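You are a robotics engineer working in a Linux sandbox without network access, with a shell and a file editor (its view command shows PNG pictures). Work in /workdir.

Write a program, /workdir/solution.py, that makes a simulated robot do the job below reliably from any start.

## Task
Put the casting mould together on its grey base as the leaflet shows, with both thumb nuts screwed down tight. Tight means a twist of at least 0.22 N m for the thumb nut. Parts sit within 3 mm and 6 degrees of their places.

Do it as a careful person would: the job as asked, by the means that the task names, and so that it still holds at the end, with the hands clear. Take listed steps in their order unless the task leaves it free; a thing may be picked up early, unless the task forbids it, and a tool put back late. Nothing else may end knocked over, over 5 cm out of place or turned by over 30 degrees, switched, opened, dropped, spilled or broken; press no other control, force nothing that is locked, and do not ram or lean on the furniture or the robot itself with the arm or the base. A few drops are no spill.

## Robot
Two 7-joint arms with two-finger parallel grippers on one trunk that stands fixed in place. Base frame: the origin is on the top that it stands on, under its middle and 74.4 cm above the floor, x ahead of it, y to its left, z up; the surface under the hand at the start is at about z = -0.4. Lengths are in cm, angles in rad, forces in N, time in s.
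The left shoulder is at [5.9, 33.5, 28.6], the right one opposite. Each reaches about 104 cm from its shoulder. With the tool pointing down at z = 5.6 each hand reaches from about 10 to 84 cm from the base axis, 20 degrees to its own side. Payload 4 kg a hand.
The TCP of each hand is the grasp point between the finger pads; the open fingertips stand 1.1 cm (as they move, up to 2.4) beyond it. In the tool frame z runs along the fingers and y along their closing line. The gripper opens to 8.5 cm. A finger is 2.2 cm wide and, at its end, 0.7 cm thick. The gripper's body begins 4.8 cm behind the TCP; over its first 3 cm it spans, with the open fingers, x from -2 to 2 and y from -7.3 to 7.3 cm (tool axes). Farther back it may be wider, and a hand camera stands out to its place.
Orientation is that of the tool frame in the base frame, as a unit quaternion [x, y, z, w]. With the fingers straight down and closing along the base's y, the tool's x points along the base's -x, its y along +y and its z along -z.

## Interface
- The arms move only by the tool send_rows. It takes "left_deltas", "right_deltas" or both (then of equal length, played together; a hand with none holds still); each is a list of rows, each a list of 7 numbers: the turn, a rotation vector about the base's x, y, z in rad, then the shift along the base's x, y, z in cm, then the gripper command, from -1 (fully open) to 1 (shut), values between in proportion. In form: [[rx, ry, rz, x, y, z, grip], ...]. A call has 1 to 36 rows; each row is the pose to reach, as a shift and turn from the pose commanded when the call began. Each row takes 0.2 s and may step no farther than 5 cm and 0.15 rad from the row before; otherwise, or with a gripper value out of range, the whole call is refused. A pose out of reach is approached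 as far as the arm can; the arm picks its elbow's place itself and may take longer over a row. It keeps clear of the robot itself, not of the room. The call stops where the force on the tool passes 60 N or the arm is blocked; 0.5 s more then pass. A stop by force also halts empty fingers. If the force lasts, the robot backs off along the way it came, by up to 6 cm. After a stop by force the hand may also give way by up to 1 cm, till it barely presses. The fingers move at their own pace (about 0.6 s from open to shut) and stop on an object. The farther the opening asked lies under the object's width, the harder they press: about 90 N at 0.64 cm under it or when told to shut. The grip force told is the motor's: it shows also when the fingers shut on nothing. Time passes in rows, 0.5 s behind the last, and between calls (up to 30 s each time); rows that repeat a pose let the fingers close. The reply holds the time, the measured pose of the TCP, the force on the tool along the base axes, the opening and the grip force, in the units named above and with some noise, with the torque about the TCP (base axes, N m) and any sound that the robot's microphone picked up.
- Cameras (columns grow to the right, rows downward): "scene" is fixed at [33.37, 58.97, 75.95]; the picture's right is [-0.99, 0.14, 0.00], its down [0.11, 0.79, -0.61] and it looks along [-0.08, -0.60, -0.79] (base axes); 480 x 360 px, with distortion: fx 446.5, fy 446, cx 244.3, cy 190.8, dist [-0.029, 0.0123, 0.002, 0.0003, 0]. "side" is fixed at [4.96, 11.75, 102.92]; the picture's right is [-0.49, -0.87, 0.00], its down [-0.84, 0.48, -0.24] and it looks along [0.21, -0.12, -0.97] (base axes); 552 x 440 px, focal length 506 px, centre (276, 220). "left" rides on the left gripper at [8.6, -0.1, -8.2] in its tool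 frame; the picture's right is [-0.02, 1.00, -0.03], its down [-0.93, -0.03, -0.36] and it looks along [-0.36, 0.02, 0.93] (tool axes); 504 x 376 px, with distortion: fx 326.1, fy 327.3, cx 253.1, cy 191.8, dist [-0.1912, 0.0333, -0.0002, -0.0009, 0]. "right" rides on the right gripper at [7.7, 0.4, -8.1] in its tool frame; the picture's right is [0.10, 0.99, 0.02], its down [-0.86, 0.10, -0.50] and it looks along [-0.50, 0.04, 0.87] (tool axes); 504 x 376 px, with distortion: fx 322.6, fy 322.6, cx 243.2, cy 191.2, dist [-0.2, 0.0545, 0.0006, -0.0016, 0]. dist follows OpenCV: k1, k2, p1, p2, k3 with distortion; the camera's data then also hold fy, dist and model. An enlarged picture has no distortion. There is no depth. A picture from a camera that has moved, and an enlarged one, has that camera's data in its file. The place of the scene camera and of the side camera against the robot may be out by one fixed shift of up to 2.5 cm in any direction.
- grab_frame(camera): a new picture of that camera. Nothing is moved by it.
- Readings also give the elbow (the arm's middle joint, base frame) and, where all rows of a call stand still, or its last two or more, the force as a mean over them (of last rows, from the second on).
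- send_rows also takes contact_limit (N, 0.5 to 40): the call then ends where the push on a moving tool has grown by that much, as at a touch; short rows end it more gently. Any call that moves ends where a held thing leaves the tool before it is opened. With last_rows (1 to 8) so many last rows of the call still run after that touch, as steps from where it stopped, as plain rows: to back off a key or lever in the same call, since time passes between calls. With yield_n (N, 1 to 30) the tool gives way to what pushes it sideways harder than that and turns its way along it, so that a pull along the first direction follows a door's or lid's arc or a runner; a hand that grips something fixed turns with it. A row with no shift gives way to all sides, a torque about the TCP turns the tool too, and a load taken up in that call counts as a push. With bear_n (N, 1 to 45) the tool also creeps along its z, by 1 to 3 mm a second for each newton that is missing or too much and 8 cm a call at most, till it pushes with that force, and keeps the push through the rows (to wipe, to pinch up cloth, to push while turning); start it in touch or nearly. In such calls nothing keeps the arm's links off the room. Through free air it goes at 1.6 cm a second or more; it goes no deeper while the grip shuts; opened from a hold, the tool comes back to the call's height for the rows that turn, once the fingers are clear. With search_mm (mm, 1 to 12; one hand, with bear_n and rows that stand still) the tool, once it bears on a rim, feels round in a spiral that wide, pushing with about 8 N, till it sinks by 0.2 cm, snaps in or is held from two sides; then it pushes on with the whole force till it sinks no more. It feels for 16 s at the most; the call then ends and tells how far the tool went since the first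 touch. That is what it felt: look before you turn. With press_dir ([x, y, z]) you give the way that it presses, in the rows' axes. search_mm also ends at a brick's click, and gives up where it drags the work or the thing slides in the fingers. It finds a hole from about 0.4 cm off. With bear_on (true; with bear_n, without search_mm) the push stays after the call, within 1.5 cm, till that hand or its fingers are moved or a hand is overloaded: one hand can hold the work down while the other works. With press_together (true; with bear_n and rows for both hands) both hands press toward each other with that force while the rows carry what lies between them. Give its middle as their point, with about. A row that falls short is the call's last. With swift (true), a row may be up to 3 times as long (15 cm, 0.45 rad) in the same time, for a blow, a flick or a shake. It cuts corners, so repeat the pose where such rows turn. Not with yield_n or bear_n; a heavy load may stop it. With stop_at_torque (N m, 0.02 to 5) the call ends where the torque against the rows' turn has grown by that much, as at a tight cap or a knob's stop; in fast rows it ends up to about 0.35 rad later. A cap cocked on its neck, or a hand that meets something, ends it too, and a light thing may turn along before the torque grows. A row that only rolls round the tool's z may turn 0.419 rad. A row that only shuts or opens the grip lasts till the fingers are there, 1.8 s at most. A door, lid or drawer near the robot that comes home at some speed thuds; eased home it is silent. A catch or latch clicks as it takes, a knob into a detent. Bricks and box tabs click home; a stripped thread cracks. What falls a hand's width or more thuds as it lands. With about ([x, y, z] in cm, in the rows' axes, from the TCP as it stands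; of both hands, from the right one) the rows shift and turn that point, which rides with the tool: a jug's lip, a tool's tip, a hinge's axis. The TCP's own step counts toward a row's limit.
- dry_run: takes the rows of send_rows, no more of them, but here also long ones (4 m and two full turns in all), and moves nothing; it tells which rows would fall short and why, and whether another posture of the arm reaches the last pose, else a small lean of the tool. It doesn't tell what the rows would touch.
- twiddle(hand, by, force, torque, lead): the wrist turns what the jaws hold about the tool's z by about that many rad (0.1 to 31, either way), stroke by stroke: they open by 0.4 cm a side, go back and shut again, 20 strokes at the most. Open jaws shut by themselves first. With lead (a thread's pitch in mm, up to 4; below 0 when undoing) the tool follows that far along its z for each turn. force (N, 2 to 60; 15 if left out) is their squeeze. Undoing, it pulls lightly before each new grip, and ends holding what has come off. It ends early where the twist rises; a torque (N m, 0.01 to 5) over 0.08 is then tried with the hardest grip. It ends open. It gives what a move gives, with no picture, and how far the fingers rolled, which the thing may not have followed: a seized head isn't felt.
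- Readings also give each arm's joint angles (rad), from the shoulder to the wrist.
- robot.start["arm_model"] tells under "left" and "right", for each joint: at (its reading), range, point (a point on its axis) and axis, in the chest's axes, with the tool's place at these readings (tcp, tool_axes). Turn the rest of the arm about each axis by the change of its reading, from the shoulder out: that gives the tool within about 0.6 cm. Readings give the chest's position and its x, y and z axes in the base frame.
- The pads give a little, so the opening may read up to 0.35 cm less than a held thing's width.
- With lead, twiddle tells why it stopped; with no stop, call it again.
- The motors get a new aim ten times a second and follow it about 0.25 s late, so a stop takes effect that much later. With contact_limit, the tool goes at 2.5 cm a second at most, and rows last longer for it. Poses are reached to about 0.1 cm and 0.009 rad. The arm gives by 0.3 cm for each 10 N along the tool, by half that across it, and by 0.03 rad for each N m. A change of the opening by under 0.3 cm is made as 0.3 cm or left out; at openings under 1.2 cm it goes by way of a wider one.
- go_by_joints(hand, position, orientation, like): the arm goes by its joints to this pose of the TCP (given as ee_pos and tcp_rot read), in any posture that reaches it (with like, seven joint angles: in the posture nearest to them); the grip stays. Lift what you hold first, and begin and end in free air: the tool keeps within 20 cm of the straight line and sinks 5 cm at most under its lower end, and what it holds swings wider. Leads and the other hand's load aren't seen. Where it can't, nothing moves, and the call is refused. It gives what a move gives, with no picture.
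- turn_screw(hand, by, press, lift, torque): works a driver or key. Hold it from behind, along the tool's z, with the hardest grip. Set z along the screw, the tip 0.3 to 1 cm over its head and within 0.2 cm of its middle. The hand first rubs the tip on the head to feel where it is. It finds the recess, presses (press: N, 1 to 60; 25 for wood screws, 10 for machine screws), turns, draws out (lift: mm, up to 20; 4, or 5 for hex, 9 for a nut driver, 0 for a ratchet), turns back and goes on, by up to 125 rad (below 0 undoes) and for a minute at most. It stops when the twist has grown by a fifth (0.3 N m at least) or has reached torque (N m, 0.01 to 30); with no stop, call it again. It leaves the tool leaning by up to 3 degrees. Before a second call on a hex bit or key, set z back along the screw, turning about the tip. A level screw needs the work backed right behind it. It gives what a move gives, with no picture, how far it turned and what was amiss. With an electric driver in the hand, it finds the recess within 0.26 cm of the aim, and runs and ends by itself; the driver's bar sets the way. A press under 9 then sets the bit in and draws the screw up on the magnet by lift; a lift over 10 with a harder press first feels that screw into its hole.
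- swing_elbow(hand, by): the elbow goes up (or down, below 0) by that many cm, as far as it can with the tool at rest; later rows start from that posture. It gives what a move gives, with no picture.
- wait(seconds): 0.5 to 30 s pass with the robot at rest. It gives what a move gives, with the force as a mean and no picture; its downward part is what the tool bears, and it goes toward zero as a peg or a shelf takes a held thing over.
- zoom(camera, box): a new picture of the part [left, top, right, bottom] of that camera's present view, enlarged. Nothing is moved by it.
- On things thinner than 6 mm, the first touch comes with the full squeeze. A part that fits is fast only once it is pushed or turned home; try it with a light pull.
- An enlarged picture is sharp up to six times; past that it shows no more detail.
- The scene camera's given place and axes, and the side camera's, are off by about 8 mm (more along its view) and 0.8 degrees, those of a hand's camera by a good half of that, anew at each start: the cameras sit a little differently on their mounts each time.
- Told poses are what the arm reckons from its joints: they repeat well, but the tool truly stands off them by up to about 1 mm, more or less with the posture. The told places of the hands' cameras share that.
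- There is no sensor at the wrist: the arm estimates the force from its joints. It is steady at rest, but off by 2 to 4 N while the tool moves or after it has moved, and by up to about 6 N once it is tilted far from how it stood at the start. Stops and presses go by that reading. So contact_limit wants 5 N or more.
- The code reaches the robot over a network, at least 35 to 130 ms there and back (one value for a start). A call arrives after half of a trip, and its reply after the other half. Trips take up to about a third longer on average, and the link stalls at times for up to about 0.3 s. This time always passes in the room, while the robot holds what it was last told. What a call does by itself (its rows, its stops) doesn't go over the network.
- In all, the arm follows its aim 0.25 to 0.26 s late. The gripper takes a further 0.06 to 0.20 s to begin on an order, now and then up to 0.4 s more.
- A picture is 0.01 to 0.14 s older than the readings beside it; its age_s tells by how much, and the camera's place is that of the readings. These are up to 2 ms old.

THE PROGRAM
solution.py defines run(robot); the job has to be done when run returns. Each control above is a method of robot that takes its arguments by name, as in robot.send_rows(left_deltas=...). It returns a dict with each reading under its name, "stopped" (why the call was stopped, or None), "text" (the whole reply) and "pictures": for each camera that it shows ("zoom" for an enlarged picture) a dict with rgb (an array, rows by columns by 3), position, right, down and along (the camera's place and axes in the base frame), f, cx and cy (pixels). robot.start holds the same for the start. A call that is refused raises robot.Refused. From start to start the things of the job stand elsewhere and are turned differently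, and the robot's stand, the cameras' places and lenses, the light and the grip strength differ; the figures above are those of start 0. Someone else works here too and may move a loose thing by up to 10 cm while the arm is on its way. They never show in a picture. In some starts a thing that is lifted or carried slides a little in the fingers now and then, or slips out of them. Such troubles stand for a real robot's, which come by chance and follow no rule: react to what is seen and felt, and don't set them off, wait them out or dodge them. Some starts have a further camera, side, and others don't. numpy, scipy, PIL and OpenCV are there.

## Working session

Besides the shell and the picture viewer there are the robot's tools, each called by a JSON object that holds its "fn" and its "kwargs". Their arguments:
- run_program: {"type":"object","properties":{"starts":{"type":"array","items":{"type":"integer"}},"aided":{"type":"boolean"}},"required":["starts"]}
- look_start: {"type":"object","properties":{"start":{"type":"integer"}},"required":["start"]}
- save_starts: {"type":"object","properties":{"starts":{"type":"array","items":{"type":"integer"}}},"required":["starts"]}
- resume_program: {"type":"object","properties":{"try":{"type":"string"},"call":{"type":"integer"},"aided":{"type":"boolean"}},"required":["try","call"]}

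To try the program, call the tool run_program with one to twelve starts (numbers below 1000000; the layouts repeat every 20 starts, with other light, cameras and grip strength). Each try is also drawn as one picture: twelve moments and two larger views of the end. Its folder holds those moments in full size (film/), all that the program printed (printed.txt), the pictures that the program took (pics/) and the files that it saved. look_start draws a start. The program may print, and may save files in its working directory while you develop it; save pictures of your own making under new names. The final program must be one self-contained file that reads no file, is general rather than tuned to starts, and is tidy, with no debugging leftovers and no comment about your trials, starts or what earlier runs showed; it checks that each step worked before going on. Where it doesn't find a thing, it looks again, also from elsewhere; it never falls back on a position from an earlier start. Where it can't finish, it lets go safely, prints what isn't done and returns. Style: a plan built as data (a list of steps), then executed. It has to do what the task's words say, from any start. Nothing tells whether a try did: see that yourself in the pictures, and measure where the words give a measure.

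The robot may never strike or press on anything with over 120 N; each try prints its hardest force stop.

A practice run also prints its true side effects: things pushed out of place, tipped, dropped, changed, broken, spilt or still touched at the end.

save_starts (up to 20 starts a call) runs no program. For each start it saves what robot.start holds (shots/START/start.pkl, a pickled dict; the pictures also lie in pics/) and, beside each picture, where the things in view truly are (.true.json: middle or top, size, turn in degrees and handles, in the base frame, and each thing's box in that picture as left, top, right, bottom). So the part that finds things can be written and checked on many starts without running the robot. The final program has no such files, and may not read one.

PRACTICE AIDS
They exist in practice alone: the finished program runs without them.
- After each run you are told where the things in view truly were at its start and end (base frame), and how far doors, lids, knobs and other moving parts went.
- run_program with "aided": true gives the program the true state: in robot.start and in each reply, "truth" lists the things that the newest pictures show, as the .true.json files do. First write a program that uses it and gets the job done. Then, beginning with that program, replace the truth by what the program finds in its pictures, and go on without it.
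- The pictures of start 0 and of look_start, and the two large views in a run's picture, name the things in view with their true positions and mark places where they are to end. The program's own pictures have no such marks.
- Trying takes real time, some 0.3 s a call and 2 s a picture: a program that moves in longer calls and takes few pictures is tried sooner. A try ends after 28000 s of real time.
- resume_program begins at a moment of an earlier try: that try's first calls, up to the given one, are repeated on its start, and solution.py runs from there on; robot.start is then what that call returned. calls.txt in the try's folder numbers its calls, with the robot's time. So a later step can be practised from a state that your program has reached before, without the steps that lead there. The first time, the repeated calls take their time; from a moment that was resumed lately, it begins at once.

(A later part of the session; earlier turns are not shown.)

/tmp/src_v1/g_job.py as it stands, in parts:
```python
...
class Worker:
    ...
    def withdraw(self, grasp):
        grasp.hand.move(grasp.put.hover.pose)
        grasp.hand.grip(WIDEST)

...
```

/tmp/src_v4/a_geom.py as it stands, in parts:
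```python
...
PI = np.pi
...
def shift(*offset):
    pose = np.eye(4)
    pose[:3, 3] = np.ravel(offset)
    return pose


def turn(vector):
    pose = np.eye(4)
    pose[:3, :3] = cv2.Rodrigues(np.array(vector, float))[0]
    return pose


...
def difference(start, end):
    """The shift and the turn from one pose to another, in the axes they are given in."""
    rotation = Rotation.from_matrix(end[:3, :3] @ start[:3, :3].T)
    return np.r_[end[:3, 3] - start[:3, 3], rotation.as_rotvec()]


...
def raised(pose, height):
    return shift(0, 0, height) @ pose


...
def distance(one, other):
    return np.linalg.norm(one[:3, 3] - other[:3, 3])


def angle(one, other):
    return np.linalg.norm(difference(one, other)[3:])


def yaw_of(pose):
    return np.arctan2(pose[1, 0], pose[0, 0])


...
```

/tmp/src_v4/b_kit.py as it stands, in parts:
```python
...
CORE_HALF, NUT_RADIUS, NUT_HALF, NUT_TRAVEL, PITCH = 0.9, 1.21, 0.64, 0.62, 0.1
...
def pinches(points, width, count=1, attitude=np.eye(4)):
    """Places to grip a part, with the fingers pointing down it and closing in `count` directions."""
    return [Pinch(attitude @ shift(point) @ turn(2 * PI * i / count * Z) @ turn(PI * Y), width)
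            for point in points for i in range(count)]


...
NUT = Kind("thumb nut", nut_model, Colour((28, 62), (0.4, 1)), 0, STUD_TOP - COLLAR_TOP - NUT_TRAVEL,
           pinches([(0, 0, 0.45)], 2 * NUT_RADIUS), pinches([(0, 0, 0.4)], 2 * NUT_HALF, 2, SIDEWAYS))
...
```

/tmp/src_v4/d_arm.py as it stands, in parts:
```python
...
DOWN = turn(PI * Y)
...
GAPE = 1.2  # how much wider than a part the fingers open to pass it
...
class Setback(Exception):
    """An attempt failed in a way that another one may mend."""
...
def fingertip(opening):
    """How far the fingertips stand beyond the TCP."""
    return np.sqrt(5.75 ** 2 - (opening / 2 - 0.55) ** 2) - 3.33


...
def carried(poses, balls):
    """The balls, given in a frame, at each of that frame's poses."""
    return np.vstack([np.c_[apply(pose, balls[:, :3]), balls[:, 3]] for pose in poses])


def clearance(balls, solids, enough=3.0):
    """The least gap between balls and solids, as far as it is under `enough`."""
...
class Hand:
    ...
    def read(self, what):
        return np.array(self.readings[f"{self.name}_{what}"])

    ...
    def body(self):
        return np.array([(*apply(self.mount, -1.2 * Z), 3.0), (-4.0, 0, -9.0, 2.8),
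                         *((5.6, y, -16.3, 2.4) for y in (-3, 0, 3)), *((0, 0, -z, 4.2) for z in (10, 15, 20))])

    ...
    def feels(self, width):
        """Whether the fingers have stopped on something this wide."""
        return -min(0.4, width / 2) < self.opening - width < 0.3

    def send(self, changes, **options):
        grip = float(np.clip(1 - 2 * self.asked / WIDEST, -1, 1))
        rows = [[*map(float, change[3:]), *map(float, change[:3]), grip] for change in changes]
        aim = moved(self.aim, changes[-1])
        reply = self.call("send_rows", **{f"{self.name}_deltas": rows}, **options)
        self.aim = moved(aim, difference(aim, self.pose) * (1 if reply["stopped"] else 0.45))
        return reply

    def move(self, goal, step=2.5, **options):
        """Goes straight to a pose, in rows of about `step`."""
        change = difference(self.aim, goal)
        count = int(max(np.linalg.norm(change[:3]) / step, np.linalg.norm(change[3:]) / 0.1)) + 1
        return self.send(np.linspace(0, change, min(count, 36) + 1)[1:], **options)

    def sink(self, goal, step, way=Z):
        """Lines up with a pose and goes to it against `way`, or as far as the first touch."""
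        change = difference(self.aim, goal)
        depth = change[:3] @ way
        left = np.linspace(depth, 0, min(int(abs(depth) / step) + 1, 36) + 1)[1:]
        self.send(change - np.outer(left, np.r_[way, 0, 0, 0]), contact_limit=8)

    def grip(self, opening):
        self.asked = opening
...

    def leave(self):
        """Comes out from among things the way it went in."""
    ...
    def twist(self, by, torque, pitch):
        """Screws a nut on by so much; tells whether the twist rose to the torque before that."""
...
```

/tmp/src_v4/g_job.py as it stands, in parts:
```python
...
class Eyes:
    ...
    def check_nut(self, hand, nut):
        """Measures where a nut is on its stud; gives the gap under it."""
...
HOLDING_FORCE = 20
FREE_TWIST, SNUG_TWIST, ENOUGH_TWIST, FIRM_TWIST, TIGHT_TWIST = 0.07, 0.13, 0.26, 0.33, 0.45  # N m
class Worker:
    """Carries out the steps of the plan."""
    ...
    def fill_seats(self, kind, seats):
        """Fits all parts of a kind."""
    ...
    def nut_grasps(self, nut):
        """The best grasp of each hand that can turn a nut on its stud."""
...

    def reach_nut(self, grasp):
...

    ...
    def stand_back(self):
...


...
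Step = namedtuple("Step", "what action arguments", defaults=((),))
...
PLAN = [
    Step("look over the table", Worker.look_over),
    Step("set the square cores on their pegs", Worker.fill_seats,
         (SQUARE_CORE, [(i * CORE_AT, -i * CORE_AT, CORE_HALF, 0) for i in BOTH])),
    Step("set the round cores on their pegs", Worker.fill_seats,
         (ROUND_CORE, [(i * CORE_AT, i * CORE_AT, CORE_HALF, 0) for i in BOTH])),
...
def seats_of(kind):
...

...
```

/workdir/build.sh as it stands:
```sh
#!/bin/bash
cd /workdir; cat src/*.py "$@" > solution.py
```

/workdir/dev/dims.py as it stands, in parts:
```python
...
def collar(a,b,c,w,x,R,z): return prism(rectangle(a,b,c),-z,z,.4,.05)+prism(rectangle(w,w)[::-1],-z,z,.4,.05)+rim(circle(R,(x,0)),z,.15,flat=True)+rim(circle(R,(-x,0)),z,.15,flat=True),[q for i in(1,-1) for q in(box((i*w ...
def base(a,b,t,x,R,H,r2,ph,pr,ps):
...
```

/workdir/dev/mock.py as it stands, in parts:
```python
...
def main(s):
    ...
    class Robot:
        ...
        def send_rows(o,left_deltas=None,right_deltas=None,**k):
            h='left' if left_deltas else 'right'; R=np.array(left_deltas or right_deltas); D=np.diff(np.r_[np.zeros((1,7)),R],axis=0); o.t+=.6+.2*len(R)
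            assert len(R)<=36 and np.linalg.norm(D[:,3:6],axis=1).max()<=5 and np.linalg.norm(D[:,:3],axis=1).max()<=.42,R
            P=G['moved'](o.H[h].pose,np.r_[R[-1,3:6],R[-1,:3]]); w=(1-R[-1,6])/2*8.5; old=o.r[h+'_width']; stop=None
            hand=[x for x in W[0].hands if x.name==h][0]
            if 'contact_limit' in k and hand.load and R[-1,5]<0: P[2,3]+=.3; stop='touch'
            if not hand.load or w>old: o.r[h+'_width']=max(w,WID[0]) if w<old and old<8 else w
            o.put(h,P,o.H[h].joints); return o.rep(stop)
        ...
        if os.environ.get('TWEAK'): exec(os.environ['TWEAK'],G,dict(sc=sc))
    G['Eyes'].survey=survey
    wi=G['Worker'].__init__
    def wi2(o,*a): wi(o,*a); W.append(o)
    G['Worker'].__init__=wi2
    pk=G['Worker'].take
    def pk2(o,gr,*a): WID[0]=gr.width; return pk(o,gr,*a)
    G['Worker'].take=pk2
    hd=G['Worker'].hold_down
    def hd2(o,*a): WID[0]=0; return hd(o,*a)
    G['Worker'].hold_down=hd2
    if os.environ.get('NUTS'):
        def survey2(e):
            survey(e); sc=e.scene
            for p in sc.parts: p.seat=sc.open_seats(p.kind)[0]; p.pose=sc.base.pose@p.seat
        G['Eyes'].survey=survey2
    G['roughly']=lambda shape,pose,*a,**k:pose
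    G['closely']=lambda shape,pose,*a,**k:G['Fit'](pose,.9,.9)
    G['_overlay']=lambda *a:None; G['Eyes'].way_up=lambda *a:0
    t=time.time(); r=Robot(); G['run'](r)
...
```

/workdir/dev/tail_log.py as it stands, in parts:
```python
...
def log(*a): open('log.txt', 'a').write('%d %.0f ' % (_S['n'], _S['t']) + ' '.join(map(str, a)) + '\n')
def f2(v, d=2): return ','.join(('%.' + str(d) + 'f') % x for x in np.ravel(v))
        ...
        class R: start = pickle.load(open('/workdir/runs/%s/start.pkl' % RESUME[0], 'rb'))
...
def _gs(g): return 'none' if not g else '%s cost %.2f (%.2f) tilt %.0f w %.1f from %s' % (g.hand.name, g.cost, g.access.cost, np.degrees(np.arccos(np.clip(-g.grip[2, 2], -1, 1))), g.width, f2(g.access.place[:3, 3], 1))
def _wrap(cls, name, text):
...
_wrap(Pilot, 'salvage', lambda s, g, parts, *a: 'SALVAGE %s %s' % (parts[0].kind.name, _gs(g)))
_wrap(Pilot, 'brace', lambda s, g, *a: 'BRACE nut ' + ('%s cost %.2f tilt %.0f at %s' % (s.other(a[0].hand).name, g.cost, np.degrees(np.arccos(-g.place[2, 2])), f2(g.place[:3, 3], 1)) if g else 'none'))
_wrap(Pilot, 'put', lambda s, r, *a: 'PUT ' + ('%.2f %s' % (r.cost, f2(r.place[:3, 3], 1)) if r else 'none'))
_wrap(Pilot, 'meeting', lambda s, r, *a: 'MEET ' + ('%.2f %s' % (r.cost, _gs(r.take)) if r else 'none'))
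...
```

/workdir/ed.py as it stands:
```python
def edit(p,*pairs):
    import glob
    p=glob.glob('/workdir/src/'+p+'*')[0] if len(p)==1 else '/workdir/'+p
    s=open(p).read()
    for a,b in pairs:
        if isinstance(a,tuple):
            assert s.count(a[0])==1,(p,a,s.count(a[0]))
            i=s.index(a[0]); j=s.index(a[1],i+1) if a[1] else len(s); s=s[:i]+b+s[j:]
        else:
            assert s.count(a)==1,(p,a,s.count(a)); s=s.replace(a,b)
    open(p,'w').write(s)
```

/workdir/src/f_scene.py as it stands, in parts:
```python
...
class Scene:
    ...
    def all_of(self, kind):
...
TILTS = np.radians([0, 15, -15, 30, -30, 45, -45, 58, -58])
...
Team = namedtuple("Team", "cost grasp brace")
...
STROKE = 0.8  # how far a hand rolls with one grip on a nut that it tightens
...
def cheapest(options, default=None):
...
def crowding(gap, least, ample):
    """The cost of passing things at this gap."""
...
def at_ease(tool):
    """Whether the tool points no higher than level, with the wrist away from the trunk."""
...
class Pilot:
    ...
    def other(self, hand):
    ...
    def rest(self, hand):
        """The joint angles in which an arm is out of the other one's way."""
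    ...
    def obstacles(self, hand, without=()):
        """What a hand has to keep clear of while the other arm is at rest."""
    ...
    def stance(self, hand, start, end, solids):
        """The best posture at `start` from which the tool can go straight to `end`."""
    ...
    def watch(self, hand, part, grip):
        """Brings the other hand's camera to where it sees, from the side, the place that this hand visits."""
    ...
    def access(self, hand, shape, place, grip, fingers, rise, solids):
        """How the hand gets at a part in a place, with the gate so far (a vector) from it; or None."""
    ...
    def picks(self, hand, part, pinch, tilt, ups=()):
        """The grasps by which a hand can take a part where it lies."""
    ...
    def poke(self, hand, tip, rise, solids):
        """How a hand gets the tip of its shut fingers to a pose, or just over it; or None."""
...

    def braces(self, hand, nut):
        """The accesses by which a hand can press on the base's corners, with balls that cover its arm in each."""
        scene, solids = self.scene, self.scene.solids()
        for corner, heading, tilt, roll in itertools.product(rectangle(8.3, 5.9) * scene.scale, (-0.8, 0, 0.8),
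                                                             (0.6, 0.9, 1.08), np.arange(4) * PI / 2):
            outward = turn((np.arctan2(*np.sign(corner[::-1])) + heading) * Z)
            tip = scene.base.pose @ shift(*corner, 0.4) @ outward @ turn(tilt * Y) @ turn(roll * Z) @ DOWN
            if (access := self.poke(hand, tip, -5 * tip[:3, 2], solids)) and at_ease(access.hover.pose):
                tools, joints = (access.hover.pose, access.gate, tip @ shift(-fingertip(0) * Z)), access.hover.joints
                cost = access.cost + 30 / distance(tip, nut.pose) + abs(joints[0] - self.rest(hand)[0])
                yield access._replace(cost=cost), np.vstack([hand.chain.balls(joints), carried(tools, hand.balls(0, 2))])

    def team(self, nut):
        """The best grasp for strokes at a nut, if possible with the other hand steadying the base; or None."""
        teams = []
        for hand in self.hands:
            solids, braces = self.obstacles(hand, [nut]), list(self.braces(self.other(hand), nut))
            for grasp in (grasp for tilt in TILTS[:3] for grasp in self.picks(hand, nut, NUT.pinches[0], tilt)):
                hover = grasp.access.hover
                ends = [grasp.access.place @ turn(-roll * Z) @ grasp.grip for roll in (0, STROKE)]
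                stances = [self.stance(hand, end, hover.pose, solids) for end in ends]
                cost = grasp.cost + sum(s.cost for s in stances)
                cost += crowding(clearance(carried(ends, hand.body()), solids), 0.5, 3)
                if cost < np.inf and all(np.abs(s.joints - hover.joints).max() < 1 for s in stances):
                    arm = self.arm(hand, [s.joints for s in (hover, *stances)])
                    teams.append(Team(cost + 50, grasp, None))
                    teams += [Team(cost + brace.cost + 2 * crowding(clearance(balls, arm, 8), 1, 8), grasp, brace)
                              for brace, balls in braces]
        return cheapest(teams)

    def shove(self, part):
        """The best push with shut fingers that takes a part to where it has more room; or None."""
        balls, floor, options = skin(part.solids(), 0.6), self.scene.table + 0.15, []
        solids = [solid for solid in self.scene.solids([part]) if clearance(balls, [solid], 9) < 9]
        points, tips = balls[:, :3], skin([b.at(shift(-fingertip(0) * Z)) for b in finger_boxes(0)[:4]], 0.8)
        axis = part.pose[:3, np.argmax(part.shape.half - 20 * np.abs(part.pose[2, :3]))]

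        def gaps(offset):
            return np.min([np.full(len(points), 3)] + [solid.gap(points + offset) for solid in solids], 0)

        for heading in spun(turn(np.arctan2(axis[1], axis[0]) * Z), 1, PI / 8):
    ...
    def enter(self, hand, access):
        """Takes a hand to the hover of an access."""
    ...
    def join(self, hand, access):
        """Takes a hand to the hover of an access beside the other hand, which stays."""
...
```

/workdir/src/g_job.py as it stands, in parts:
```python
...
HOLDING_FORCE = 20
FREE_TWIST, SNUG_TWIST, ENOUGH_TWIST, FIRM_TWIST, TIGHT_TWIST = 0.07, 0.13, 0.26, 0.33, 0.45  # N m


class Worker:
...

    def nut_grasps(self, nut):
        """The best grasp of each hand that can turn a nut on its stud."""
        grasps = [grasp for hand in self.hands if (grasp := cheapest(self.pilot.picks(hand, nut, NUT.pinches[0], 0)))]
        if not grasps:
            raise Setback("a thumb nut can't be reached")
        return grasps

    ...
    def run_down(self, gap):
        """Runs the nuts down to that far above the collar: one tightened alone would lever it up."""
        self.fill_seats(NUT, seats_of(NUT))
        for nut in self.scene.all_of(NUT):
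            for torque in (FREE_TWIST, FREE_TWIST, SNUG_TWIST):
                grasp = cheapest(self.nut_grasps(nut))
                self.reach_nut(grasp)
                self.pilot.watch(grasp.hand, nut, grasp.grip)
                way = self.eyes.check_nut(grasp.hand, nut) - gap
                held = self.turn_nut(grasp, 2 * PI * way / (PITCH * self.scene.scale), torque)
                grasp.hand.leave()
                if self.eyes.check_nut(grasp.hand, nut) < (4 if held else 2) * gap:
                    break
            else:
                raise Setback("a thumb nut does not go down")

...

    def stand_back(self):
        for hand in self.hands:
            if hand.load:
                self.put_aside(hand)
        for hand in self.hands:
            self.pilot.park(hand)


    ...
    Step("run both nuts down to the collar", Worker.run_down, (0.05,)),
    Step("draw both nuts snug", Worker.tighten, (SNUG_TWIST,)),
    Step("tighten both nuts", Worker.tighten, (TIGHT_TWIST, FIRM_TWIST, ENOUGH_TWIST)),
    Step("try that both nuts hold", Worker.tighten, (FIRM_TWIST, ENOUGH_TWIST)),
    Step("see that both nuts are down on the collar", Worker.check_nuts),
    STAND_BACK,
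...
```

```bash
cd /workdir; cat > /tmp/e3.py <<'EOF'
from ed import edit
edit('f',
(('    def braces(self, hand, nut):','    def shove(self, part):'), '''    def braces(self, hand, nut):
        """The accesses by which a hand can press on the base's rim, each with balls that cover the arm."""
        scene, solids = self.scene, self.scene.solids()
        for x, y, heading, tilt, roll in itertools.product((-8.3, 0, 8.3), (-6.1, 6.1), (-0.8, 0, 0.8),
                                                           (0.6, 0.9), np.arange(4) * PI / 2):
            outward = turn((np.arctan2(np.sign(y), np.sign(x)) + heading) * Z) @ turn(tilt * Y)
            tip = scene.base.pose @ shift(x * scene.scale, y * scene.scale, 0.4) @ outward @ turn(roll * Z) @ DOWN
            if (access := self.poke(hand, tip, -5 * tip[:3, 2], solids)) and at_ease(access.hover.pose):
                joints = access.hover.joints
                gripper = carried([access.hover.pose, access.gate, tip @ shift(-fingertip(0) * Z)], hand.balls(0, 2))
                cost = access.cost + 30 / distance(tip, nut.pose) + abs(joints[0] - self.rest(hand)[0])
                yield access._replace(cost=cost), np.vstack([hand.chain.balls(joints), gripper])

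    def strokes(self, hand, nut):
        """The grasps from which a hand can give a nut a stroke, each with solids round the arm."""
        solids = self.obstacles(hand, [nut])
        for tilt in TILTS[:3]:
            for grasp in self.picks(hand, nut, NUT.pinches[0], tilt):
                hover = grasp.access.hover
                ends = [grasp.access.place @ turn(-roll * Z) @ grasp.grip for roll in (0, STROKE)]
                stances = [hover] + [self.stance(hand, end, hover.pose, solids) for end in ends]
                cost = (grasp.cost + 4 * abs(tilt) + max(stance.cost for stance in stances)
                        + crowding(clearance(carried(ends, hand.body()), solids), 0.5, 3))
                if cost < np.inf and all(np.abs(stance.joints - hover.joints).max() < 1 for stance in stances):
                    yield grasp._replace(cost=cost), self.arm(hand, [stance.joints for stance in stances])

    def team(self, nut):
        """The best grasp for strokes at a nut, if possible with the other hand steadying the base; or None."""
        best = None
        for hand in self.hands:
            braces = sorted(self.braces(self.other(hand), nut), key=lambda pair: pair[0].cost)
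            for grasp, arm in self.strokes(hand, nut):
                best = cheapest([best, Team(grasp.cost + 50, grasp, None)])
                for brace, balls in braces:
                    if grasp.cost + brace.cost < best.cost:
                        cost = grasp.cost + brace.cost + 2 * crowding(clearance(balls, arm, 8), 1, 8)
                        best = cheapest([best, Team(cost, grasp, brace)])
        return best

'''))
edit('g',
('''FREE_TWIST, SNUG_TWIST, ENOUGH_TWIST, FIRM_TWIST, TIGHT_TWIST = 0.07, 0.13, 0.26, 0.33, 0.45  # N m
''','''FREE_TWIST, SNUG_TWIST = 0.07, 0.13  # N m
# Single readings of the twist scatter widely. A nut is tight when, for so many readings, their mean is this high.
TIGHT = [(8, 0.55), (24, 0.45), (64, 0.34)]
'''),
(('    def nut_grasps(self, nut):','    def stand_back(self):'), '''    def reach_nut(self, nut, grasp=None):
        """Brings a hand over a nut on its stud; gives the grasp."""
        grasp = grasp or cheapest(g for hand in self.hands for g in self.pilot.picks(hand, nut, NUT.pinches[0], 0))
        if not grasp:
            raise Setback("a thumb nut can't be reached")
        grasp.hand.width = grasp.width
        grasp.hand.grip(grasp.width + GAPE)
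        self.pilot.enter(grasp.hand, grasp.access)
        return grasp

    def inspect_nut(self, nut):
        """Looks at a nut with both cameras; gives the grasp and the gap under the nut."""
        grasp = self.reach_nut(nut)
        self.pilot.watch(grasp.hand, nut, grasp.grip)
        return grasp, self.eyes.check_nut(grasp.hand, nut)

    def spin_nut(self, grasp, way, torque):
        """Screws a nut down by so many cm; tells whether the twist rose to the torque before that."""
        hand, middle, pitch = grasp.hand, (grasp.part.pose @ grasp.grip)[:3, 3], PITCH * self.scene.scale
        hand.sink(shift(middle) @ turn(yaw_of(hand.pose @ DOWN) * Z) @ DOWN, 0.3)
        held = hand.twist(2 * PI * way / pitch, torque, pitch)
        hand.leave()
        return held

    def run_down(self, gap):
        """Runs the nuts down to that far above the collar: one tightened alone would lever it up."""
        self.fill_seats(NUT, seats_of(NUT))
        for nut in self.scene.all_of(NUT):
            for torque in (FREE_TWIST, FREE_TWIST, SNUG_TWIST):
                grasp, way = self.inspect_nut(nut)
                held = self.spin_nut(grasp, way - gap, torque)
                if self.eyes.check_nut(grasp.hand, nut) < (4 if held else 2) * gap:
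                    break
            else:
                raise Setback("a thumb nut does not go down")

    def draw_snug(self):
        self.fill_seats(NUT, seats_of(NUT))
        for nut in self.scene.all_of(NUT):
            grasp, way = self.inspect_nut(nut)
            if not self.spin_nut(grasp, max(way, 0) + 0.15, FREE_TWIST):
                raise Setback("a thumb nut still runs freely")

    def hold_down(self, hand, access):
        """Presses shut fingers on the base, so that the mould can't turn along with a nut."""
        over = access.place @ shift(-fingertip(0) * Z)
        hand.move(access.gate, 1.5)
        hand.sink(over, 0.3, access.way)
        hand.sink(raised(hand.pose, -1.2), 0.12)
        if distance(hand.pose, raised(over, -0.5)) > 0.6:
            raise Setback("the fingers did not come to rest on the base")
        hand.send(np.zeros((8, 6)), bear_n=HOLDING_FORCE, press_dir=[0, 0, -1], bear_on=True)

    def stroke(self, grasp, twists):
        """Turns a nut with the hardest grip, and adds what is felt to the twists; tells whether it is tight."""
        hand, nut, tight = grasp.hand, grasp.part, False
        place = shift(difference(grasp.access.place, nut.pose)[:3]) @ grasp.access.place
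        hand.sink(place @ grasp.grip, 0.3)
        hand.grip(0)
        for roll in np.linspace(0, STROKE, 17)[1:]:
            if tight or not hand.feels(grasp.width):
                break
            hand.move(place @ turn(-roll * Z) @ grasp.grip)
            twists.append(hand.read("ft_torque")[2])
            tight = any(sum(twists[-count:]) > count * mean for count, mean in TIGHT)
        hand.grip(grasp.width + GAPE)
        hand.move(raised(hand.pose, 2.5), 1)
        hand.move(raised(place, 3) @ grasp.grip)
        return tight

    def tighten(self, index):
        """Turns a nut till it is tight, while the other hand steadies the base."""
        self.fill_seats(NUT, seats_of(NUT))
        nut, planned, twists = self.scene.all_of(NUT)[index], self.scene.base.pose, []
        if not (team := self.pilot.team(nut)):
            raise Setback("a thumb nut can't be reached")
        hand, helper = team.grasp.hand, self.pilot.other(team.grasp.hand)
        self.reach_nut(nut, team.grasp)
        if team.brace:
            helper.grip(0)
            self.pilot.join(helper, team.brace)
        self.eyes.check_nut(hand, nut)
        if distance(planned, self.scene.base.pose) + 12 * angle(planned, self.scene.base.pose) > 0.8:
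            raise Setback("the mould has moved")
        if team.brace:
            self.hold_down(helper, team.brace)
        for _ in range(10):
            if self.stroke(team.grasp, twists):
                return
            self.eyes.check_nut(hand, nut)
        raise Setback("a thumb nut does not get tight")

    def check_nuts(self):
        """Looks whether the nuts have come to rest on the collar."""
        self.fill_seats(NUT, seats_of(NUT))
        if any(self.inspect_nut(nut)[1] > 0.2 for nut in self.scene.all_of(NUT) if not self.withdraw()):
            raise Setback("a thumb nut is stuck above the collar")

'''),
(('''        if any(self.inspect_nut(nut)[1] > 0.2''','    def stand_back'),'''        for nut in self.scene.all_of(NUT):
            grasp, gap = self.inspect_nut(nut)
            grasp.hand.leave()
            if gap > 0.2:
                raise Setback("a thumb nut is stuck above the collar")

'''),
(('''    Step("draw both nuts snug"''','''    Step("see that both'''),'''    Step("draw both nuts snug", Worker.draw_snug),
    Step("tighten the first nut", Worker.tighten, (0,)),
    Step("tighten the second nut", Worker.tighten, (1,)),
    Step("try that the first nut still holds", Worker.tighten, (0,)),
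'''))
edit('dev/tail_log.py',
(("_wrap(Pilot, 'brace'","_wrap(Pilot, 'put'"),"""_wrap(Pilot, 'team', lambda s, t, *a: 'TEAM ' + ('%s %.1f brace %s' % (_gs(t.grasp), t.cost, t.brace and f2(t.brace.place[:3, 3], 1)) if t else 'none'))
_wrap(Worker, 'stroke', lambda s, r, g, tw: 'STROKE %s n %d mean %.2f: %s' % (r, len(tw), np.mean(tw[-16:] or 0), f2(np.array(tw[-16:]) * 10, 0)))
"""))
EOF
PYTHONPATH=. python3 /tmp/e3.py; ./build.sh; (python3 dev/brace_test.py 0 & python3 dev/brace_test.py 1; wait) | sort -V
```

```text
start0 (28,17) l6.3 t0 4.1@37,-1 w51,-12,29 lever 20 | (30,-1) r6.2 t0 4.9@35,18 w46,32,29 lever 20 6.8s
start1 (25,28) l8.0 t15 4.3@36,10 w56,-5,23 lever 21 | (28,9) r5.3 t0 4.4@32,30 w43,45,29 lever 21 7.3s
start2 (28,17) l6.2 t0 4.1@38,-1 w52,-12,29 lever 20 | (30,-1) r5.9 t0 4.8@35,19 w46,33,29 lever 20 7.0s
start3 (25,31) l7.6 t15 4.0@35,11 w49,-0,29 lever 22 | (27,11) r5.0 t0 4.3@33,32 w44,46,29 lever 22 7.5s
start4 (26,17) l5.6 t0 3.8@36,-3 w50,-15,29 lever 23 | (28,-3) r5.1 t0 4.6@34,19 w45,33,29 lever 23 7.5s
start5 (23,25) l7.5 t15 4.1@30,3 w42,-10,30 lever 23 | (22,5) r4.9 t0 4.4@31,25 w44,38,30 lever 23 7.2s
start6 (27,25) l7.4 t0 4.1@36,6 w51,-5,30 lever 21 | (29,6) r5.6 t0 4.6@34,26 w45,41,30 lever 21 7.5s
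start7 (30,16) l4.9 t0 3.8@40,-4 w54,-16,29 lever 22 | (32,-4) r5.5 t0 4.8@38,17 w50,31,29 lever 22 7.2s
start8 (29,16) l4.7 t0 3.7@37,-6 w49,-19,29 lever 23 | (29,-4) r5.1 t0 4.7@37,17 w51,29,29 lever 23 7.0s
start9 (21,21) l8.8 t15 4.2@31,4 w46,-7,30 lever 20 | (24,4) r5.8 t0 4.6@28,23 w39,38,30 lever 20 8.1s
start10 (24,20) r12.8 t0 7.5@24,28 w40,47,23 lever 7 | (6,18) r7.7 t0 4.8@24,28 w35,42,30 lever 20 8.9s
start11 (30,20) l6.4 t0 4.2@37,2 w50,-11,29 lever 20 | (30,2) r6.1 t0 4.9@37,21 w50,33,29 lever 20 7.3s
start12 (25,21) l6.8 t0 4.1@34,1 w47,-11,29 lever 22 | (26,2) r5.4 t0 4.6@33,22 w46,36,29 lever 22 6.5s
start13 (24,23) l7.6 t15 3.9@33,4 w47,-8,29 lever 21 | (25,4) r6.1 t0 5.3@32,25 w44,38,29 lever 21 7.1s
start14 (24,21) l7.7 t15 4.6@36,3 w41,-21,23 lever 21 | (28,2) r5.3 t0 4.5@31,24 w41,39,29 lever 21 6.4s
start16 (28,27) l6.7 t0 4.1@35,7 w48,-6,29 lever 21 | (28,8) r5.4 t0 4.5@36,28 w49,40,29 lever 21 6.5s
start17 (16,11) r6.0 t0 4.9@36,17 w38,42,23 lever 21 | (34,9) l10.3 t0 6.2@34,2 w50,-17,23 lever 7 6.9s
start18 (26,17) l5.8 t0 3.9@34,-3 w47,-16,29 lever 22 | (26,-3) r5.6 t0 4.8@34,18 w47,30,29 lever 22 6.9s
```

```bash
cd /workdir; cat > /tmp/e4.py <<'EOF'
from ed import edit
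edit('dev/mock.py',
(("    hd=G['Worker'].hold_down","    if os.environ.get('NUTS')"),"""    hd=G['Worker'].stroke
    def hd2(o,gr,tw):
        WID[0]=gr.width; gr.hand.robot.r[gr.hand.name+'_ft_torque']=[0,0,.3+.02*len(tw)]; r=hd(o,gr,tw); WID[0]=0; return r
    G['Worker'].stroke=hd2
"""),
("if 'contact_limit' in k and hand.load and R[-1,5]<0: P[2,3]+=.3","if 'contact_limit' in k and (hand.load or old<.1 and len(R)<13) and R[-1,5]<0: P[2,3]+=.3"))
EOF
PYTHONPATH=. python3 /tmp/e4.py; ./build.sh dev/tail_log.py; (NUTS=1 python3 dev/mock.py 12 10 4 & NUTS=1 python3 dev/mock.py 13 17 9; wait) | cut -c1-250; grep "TEAM\|STROKE\|SETB" /tmp/mock10/log.txt | cut -c1-160
cat > dev/tail_x.py <<'EOF'

RESUME = ('024_start12', 581)
del PLAN[1:8]; _full = list(PLAN)
EOF
cat > dev/tail_r.py <<'EOF'

RESUME = ('RUN', CALL)
_steps = [s for s in PLAN]
_carry = Worker.carry_out
def _carry2(self, step):
    if PLAN.index(step) < FIRST: return True
    log('STEP', step.what); return _carry(self, step)
Worker.carry_out = _carry2
EOF
cat > dev/res.sh <<'EOF'
#!/bin/sh
# res.sh run call first_step
sed "s/RUN/$1/; s/CALL/$2/; s/FIRST/$3/" /workdir/dev/tail_r.py > /workdir/dev/tail_x.py; cd /workdir; ./build.sh dev/tail_log.py dev/tail_x.py
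EOF
chmod +x dev/res.sh; dev/res.sh 024_start12 581 10
```

```text
draw both nuts snug: a thumb nut still runs freely
Not done: draw both nuts snug; tighten the first nut; tighten the second nut; try that the first nut still holds; see that both nuts are down on the collar; take the hands clear
12 robot 811s cpu 6s seated 17 
draw both nuts snug: a thumb nut still runs freely
Not done: draw both nuts snug; tighten the first nut; tighten the second nut; try that the first nut still holds; see that both nuts are down on the collar; take the hands clear
13 robot 812s cpu 9s seated 17 
draw both nuts snug: a thumb nut still runs freely
Not done: draw both nuts snug; tighten the first nut; tighten the second nut; try that the first nut still holds; see that both nuts are down on the collar; take the hands clear
10 robot 828s cpu 8s seated 17 
draw both nuts snug: a thumb nut still runs freely
Not done: draw both nuts snug; tighten the first nut; tighten the second nut; try that the first nut still holds; see that both nuts are down on the collar; take the hands clear
17 robot 816s cpu 6s seated 17 
draw both nuts snug: a thumb nut still runs freely
Not done: draw both nuts snug; tighten the first nut; tighten the second nut; try that the first nut still holds; see that both nuts are down on the collar; take the hands clear
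9 robot 830s cpu 7s seated 17 
draw both nuts snug: a thumb nut still runs freely
Not done: draw both nuts snug; tighten the first nut; tighten the second nut; try that the first nut still holds; see that both nuts are down on the collar; take the hands clear
4 robot 855s cpu 8s seated 17 
36 373 SETBACK a thumb nut still runs freely
43 412 SETBACK a thumb nut still runs freely
51 453 SETBACK a thumb nut still runs freely
59 494 SETBACK a thumb nut still runs freely
66 533 SETBACK a thumb nut still runs freely
76 580 SETBACK a thumb nut still runs freely
83 619 SETBACK a thumb nut still runs freely
90 658 SETBACK a thumb nut still runs freely
97 697 SETBACK a thumb nut still runs freely
104 736 SETBACK a thumb nut still runs freely
111 775 SETBACK a thumb nut still runs freely
120 824 SETBACK a thumb nut still runs freely
```

```bash
cd /workdir; cat > /tmp/e5.py <<'EOF'
from ed import edit
edit('g',
(("    def draw_snug(self):","    def hold_down"),""),
('''        """Runs the nuts down to that far above the collar: one tightened alone would lever it up."""''',
 '''        """Runs both nuts down to that gap, or till they resist: one tightened alone would lever the collar up."""'''),
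("< (4 if held else 2) * gap:","< (0.2 if held else 0.1):"),
('Worker.draw_snug)','Worker.run_down, (-0.15,))'))
EOF
PYTHONPATH=. python3 /tmp/e5.py; ./build.sh dev/tail_log.py; (NUTS=1 python3 dev/mock.py 12 10 4 & NUTS=1 python3 dev/mock.py 13 17 9; wait) | cut -c1-250; grep "TEAM\|STROKE\|SETB" /tmp/mock10/log.txt | cut -c1-160; dev/res.sh 024_start12 581 10
```

```text
The mould is put together, with both thumb nuts tight.
12 robot 617s cpu 13s seated 17 
The mould is put together, with both thumb nuts tight.
13 robot 641s cpu 16s seated 17 
The mould is put together, with both thumb nuts tight.
17 robot 616s cpu 15s seated 17 
The mould is put together, with both thumb nuts tight.
10 robot 627s cpu 19s seated 17 
The mould is put together, with both thumb nuts tight.
9 robot 615s cpu 17s seated 17 
The mould is put together, with both thumb nuts tight.
4 robot 663s cpu 18s seated 17 
50 429 TEAM right cost 1.84 (0.98) tilt 0 w 2.9 from 24.2,20.1,8.5 12.8 brace 24.3,27.5,2.9 cpu 5.6
83 476 STROKE False n 16 mean 0.30: 3,3,3,3,3,3,3,3,3,3,3,3,3,3,3,3 cpu 0.0
97 488 STROKE True n 23 mean 0.44: 3,3,3,3,3,3,3,3,3,6,6,6,6,6,6,6 cpu 0.0
100 493 TEAM right cost 2.69 (1.77) tilt 0 w 2.9 from 6.2,18.3,8.5 7.7 brace 24.3,27.5,3.0 cpu 3.1
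129 529 STROKE False n 16 mean 0.30: 3,3,3,3,3,3,3,3,3,3,3,3,3,3,3,3 cpu 0.0
143 541 STROKE True n 23 mean 0.44: 3,3,3,3,3,3,3,3,3,6,6,6,6,6,6,6 cpu 0.0
146 545 TEAM left cost 3.92 (2.36) tilt 0 w 2.9 from 24.2,20.1,8.5 12.8 brace 16.0,11.9,3.0 cpu 5.7
179 588 STROKE False n 16 mean 0.30: 3,3,3,3,3,3,3,3,3,3,3,3,3,3,3,3 cpu 0.0
193 601 STROKE True n 23 mean 0.44: 3,3,3,3,3,3,3,3,3,6,6,6,6,6,6,6 cpu 0.0
```

```bash
cd /workdir && ls && wc -l src/*.py && tail -30 solution.py
```

```text
build.sh
dev
ed.py
lay.py
lib0.py
mont.py
pics
runs
shots
solution.py
src
start0
summ.py
summ.txt
truth.py
v
   245 src/a_geom.py
   157 src/b_kit.py
   205 src/c_vision.py
   272 src/d_arm.py
   253 src/e_find.py
   563 src/f_scene.py
   727 src/g_job.py
  2422 total
    t = time.process_time(); r = _spot(self, kind, stops, *a, **k)
    log('SPOT', kind.name, [f2(p.pose[:3, 3], 1) for p in self.scene.loose(kind)], 'k %.4f table %.2f cpu %.1f' % (self.scene.scale, self.scene.table, time.process_time() - t)); return r
Eyes.spot = _spot2
_furnish = Scene.furnish
def _furnish2(self, *a): _furnish(self, *a); _S['mat'] = a; log('FURNISH', *map(f2, a[1:]))
Scene.furnish = _furnish2
_survey = Eyes.survey
def _survey2(self):
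    _survey(self); pickle.dump(dict(mat=_S['mat'], nuts=[p.pose[:2, 3] for p in self.scene.loose(NUT)]), open('layout.pkl', 'wb'))
Eyes.survey = _survey2
_sinit = Setback.__init__
def _sinit2(self, *a): _sinit(self, *a); log('SETBACK', *a)
Setback.__init__ = _sinit2
_print = print
def print(*a):
    if a != _S.get('last'): _print(*a)
    _S['last'] = a
_run = run
def run(robot):
    try: _run(robot)
    except Exception: log(traceback.format_exc()); print('EXC', traceback.format_exc()[-120:])
    pickle.dump(_S['keep'], open('fits.pkl', 'wb')); log('END cpu %.0f' % time.process_time())

RESUME = ('024_start12', 581)
_steps = [s for s in PLAN]
_carry = Worker.carry_out
def _carry2(self, step):
    if PLAN.index(step) < 10: return True
    log('STEP', step.what); return _carry(self, step)
Worker.carry_out = _carry2
```

{"fn": "resume_program", "kwargs": {"try": "024_start12", "call": 581, "aided": true}}

```text
start 12: the program ran to its end; ended at 1720 s after 142 calls; force stops 0; side effects: none; picture: runs/032_start12/film.png
truly, at the start (base frame, cm): mould base middle [25.7, 11.7, 4.3], turned -88.0 degrees; round core middle [40.0, 19.4, 0.7], turned -126.0 degrees; corner post middle [35.2, -10.8, 2.8], turned -107.0 degrees; square core middle [7.1, -19.2, 0.7], turned -80.0 degrees; corner post middle [7.8, 4.7, 2.8], turned 118.0 degrees; square core middle [40.4, 37.0, 0.7], turned -70.0 degrees; corner post middle [42.5, -25.7, 2.8], turned 166.0 degrees; round core middle [38.2, -4.9, 0.7], turned 174.0 degrees; corner post middle [29.2, -33.9, 2.8], turned -15.0 degrees; mould wall middle [14.5, 33.8, 3.0], turned 91.0 degrees; mould wall middle [18.1, 33.8, 3.0], turned 91.0 degrees; mould wall middle [21.8, 33.9, 3.0], turned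 91.0 degrees; mould wall middle [25.5, 33.9, 3.0], turned 91.0 degrees; blue divider middle [29.1, 34.0, 3.0], turned 91.0 degrees; yellow divider middle [32.8, 34.0, 3.0], turned 91.0 degrees; pouring collar middle [20.4, -14.3, 0.1], turned -102.0 degrees
truly, at the end (base frame, cm): mould base middle [25.7, 11.8, 4.3], turned -89.0 degrees; round core middle [22.6, 14.8, 3.0], turned -79.0 degrees; corner post middle [32.0, 5.7, 3.8], turned -89.0 degrees; square core middle [28.8, 15.0, 3.0], turned -89.0 degrees; corner post middle [19.6, 5.5, 3.8], turned 91.0 degrees; square core middle [22.7, 8.6, 3.0], turned -179.0 degrees; corner post middle [31.8, 18.1, 3.8], turned -179.0 degrees; round core middle [28.9, 8.7, 3.0], turned 176.0 degrees; corner post middle [19.3, 17.9, 3.8], turned 91.0 degrees; mould wall middle [25.8, 5.5, 4.4], turned 1.0 degrees; mould wall middle [25.6, 18.0, 4.4], turned -179.0 degrees; mould wall middle [31.9, 11.9, 4.4], turned 91.0 degrees; mould wall middle [19.5, 11.7, 4.4], turned 91.0 degrees; blue divider middle [25.8, 11.8, 4.4], turned 91.0 degrees; yellow divider middle [25.7, 11.8, 4.4], turned 1.0 degrees; pouring collar middle [25.6, 11.8, 7.5], turned 91.0 degrees
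The mould is put together, with both thumb nuts tight.
```

```bash
cd /workdir && grep "STEP\|TEAM\|STROKE\|SETB\|NUTGAP" runs/032_start12/log.txt | cut -c1-330; cat runs/032_start12/printed.txt
```

```text
581 0 STEP draw both nuts snug
586 1412 NUTGAP 0.049 cpu 0.8
593 1452 NUTGAP 0.014 cpu 0.8
597 1458 NUTGAP 0.033 cpu 0.7
604 1495 NUTGAP 0.015 cpu 0.7
604 1495 STEP tighten the first nut
604 1495 TEAM left cost 2.81 (1.71) tilt 0 w 3.1 from 25.3,21.3,8.9 6.9 brace 33.6,1.4,2.9 cpu 3.0
612 1518 NUTGAP -0.040 cpu 0.7
637 1552 STROKE False n 16 mean 0.22: 1,1,0,1,-3,-1,4,4,3,1,-0,3,4,3,8,6 cpu 0.1
639 1552 NUTGAP -0.045 cpu 0.7
647 1563 STROKE True n 19 mean 0.34: 1,-3,-1,4,4,3,1,-0,3,4,3,8,6,6,9,8 cpu 0.0
647 1563 STEP tighten the second nut
650 1567 TEAM right cost 0.82 (0.74) tilt 0 w 3.1 from 25.9,2.2,8.8 5.4 brace 32.8,22.6,2.9 cpu 3.6
657 1595 NUTGAP -0.004 cpu 0.7
679 1627 STROKE True n 13 mean 0.40: 1,4,3,-1,-0,2,4,3,7,7,8,8,8 cpu 0.1
679 1627 STEP try that the first nut still holds
682 1630 TEAM left cost 3.19 (1.63) tilt 15 w 3.1 from 25.2,21.4,8.7 8.4 brace 33.6,1.5,3.1 cpu 3.2
689 1654 NUTGAP -0.044 cpu 0.7
703 1677 STROKE True n 5 mean 1.03: 9,11,11,10,11 cpu 0.0
703 1677 STEP see that both nuts are down on the collar
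715 1699 NUTGAP -0.036 cpu 0.7
720 1712 NUTGAP -0.017 cpu 0.7
721 1713 STEP take the hands clear
The mould is put together, with both thumb nuts tight.
```

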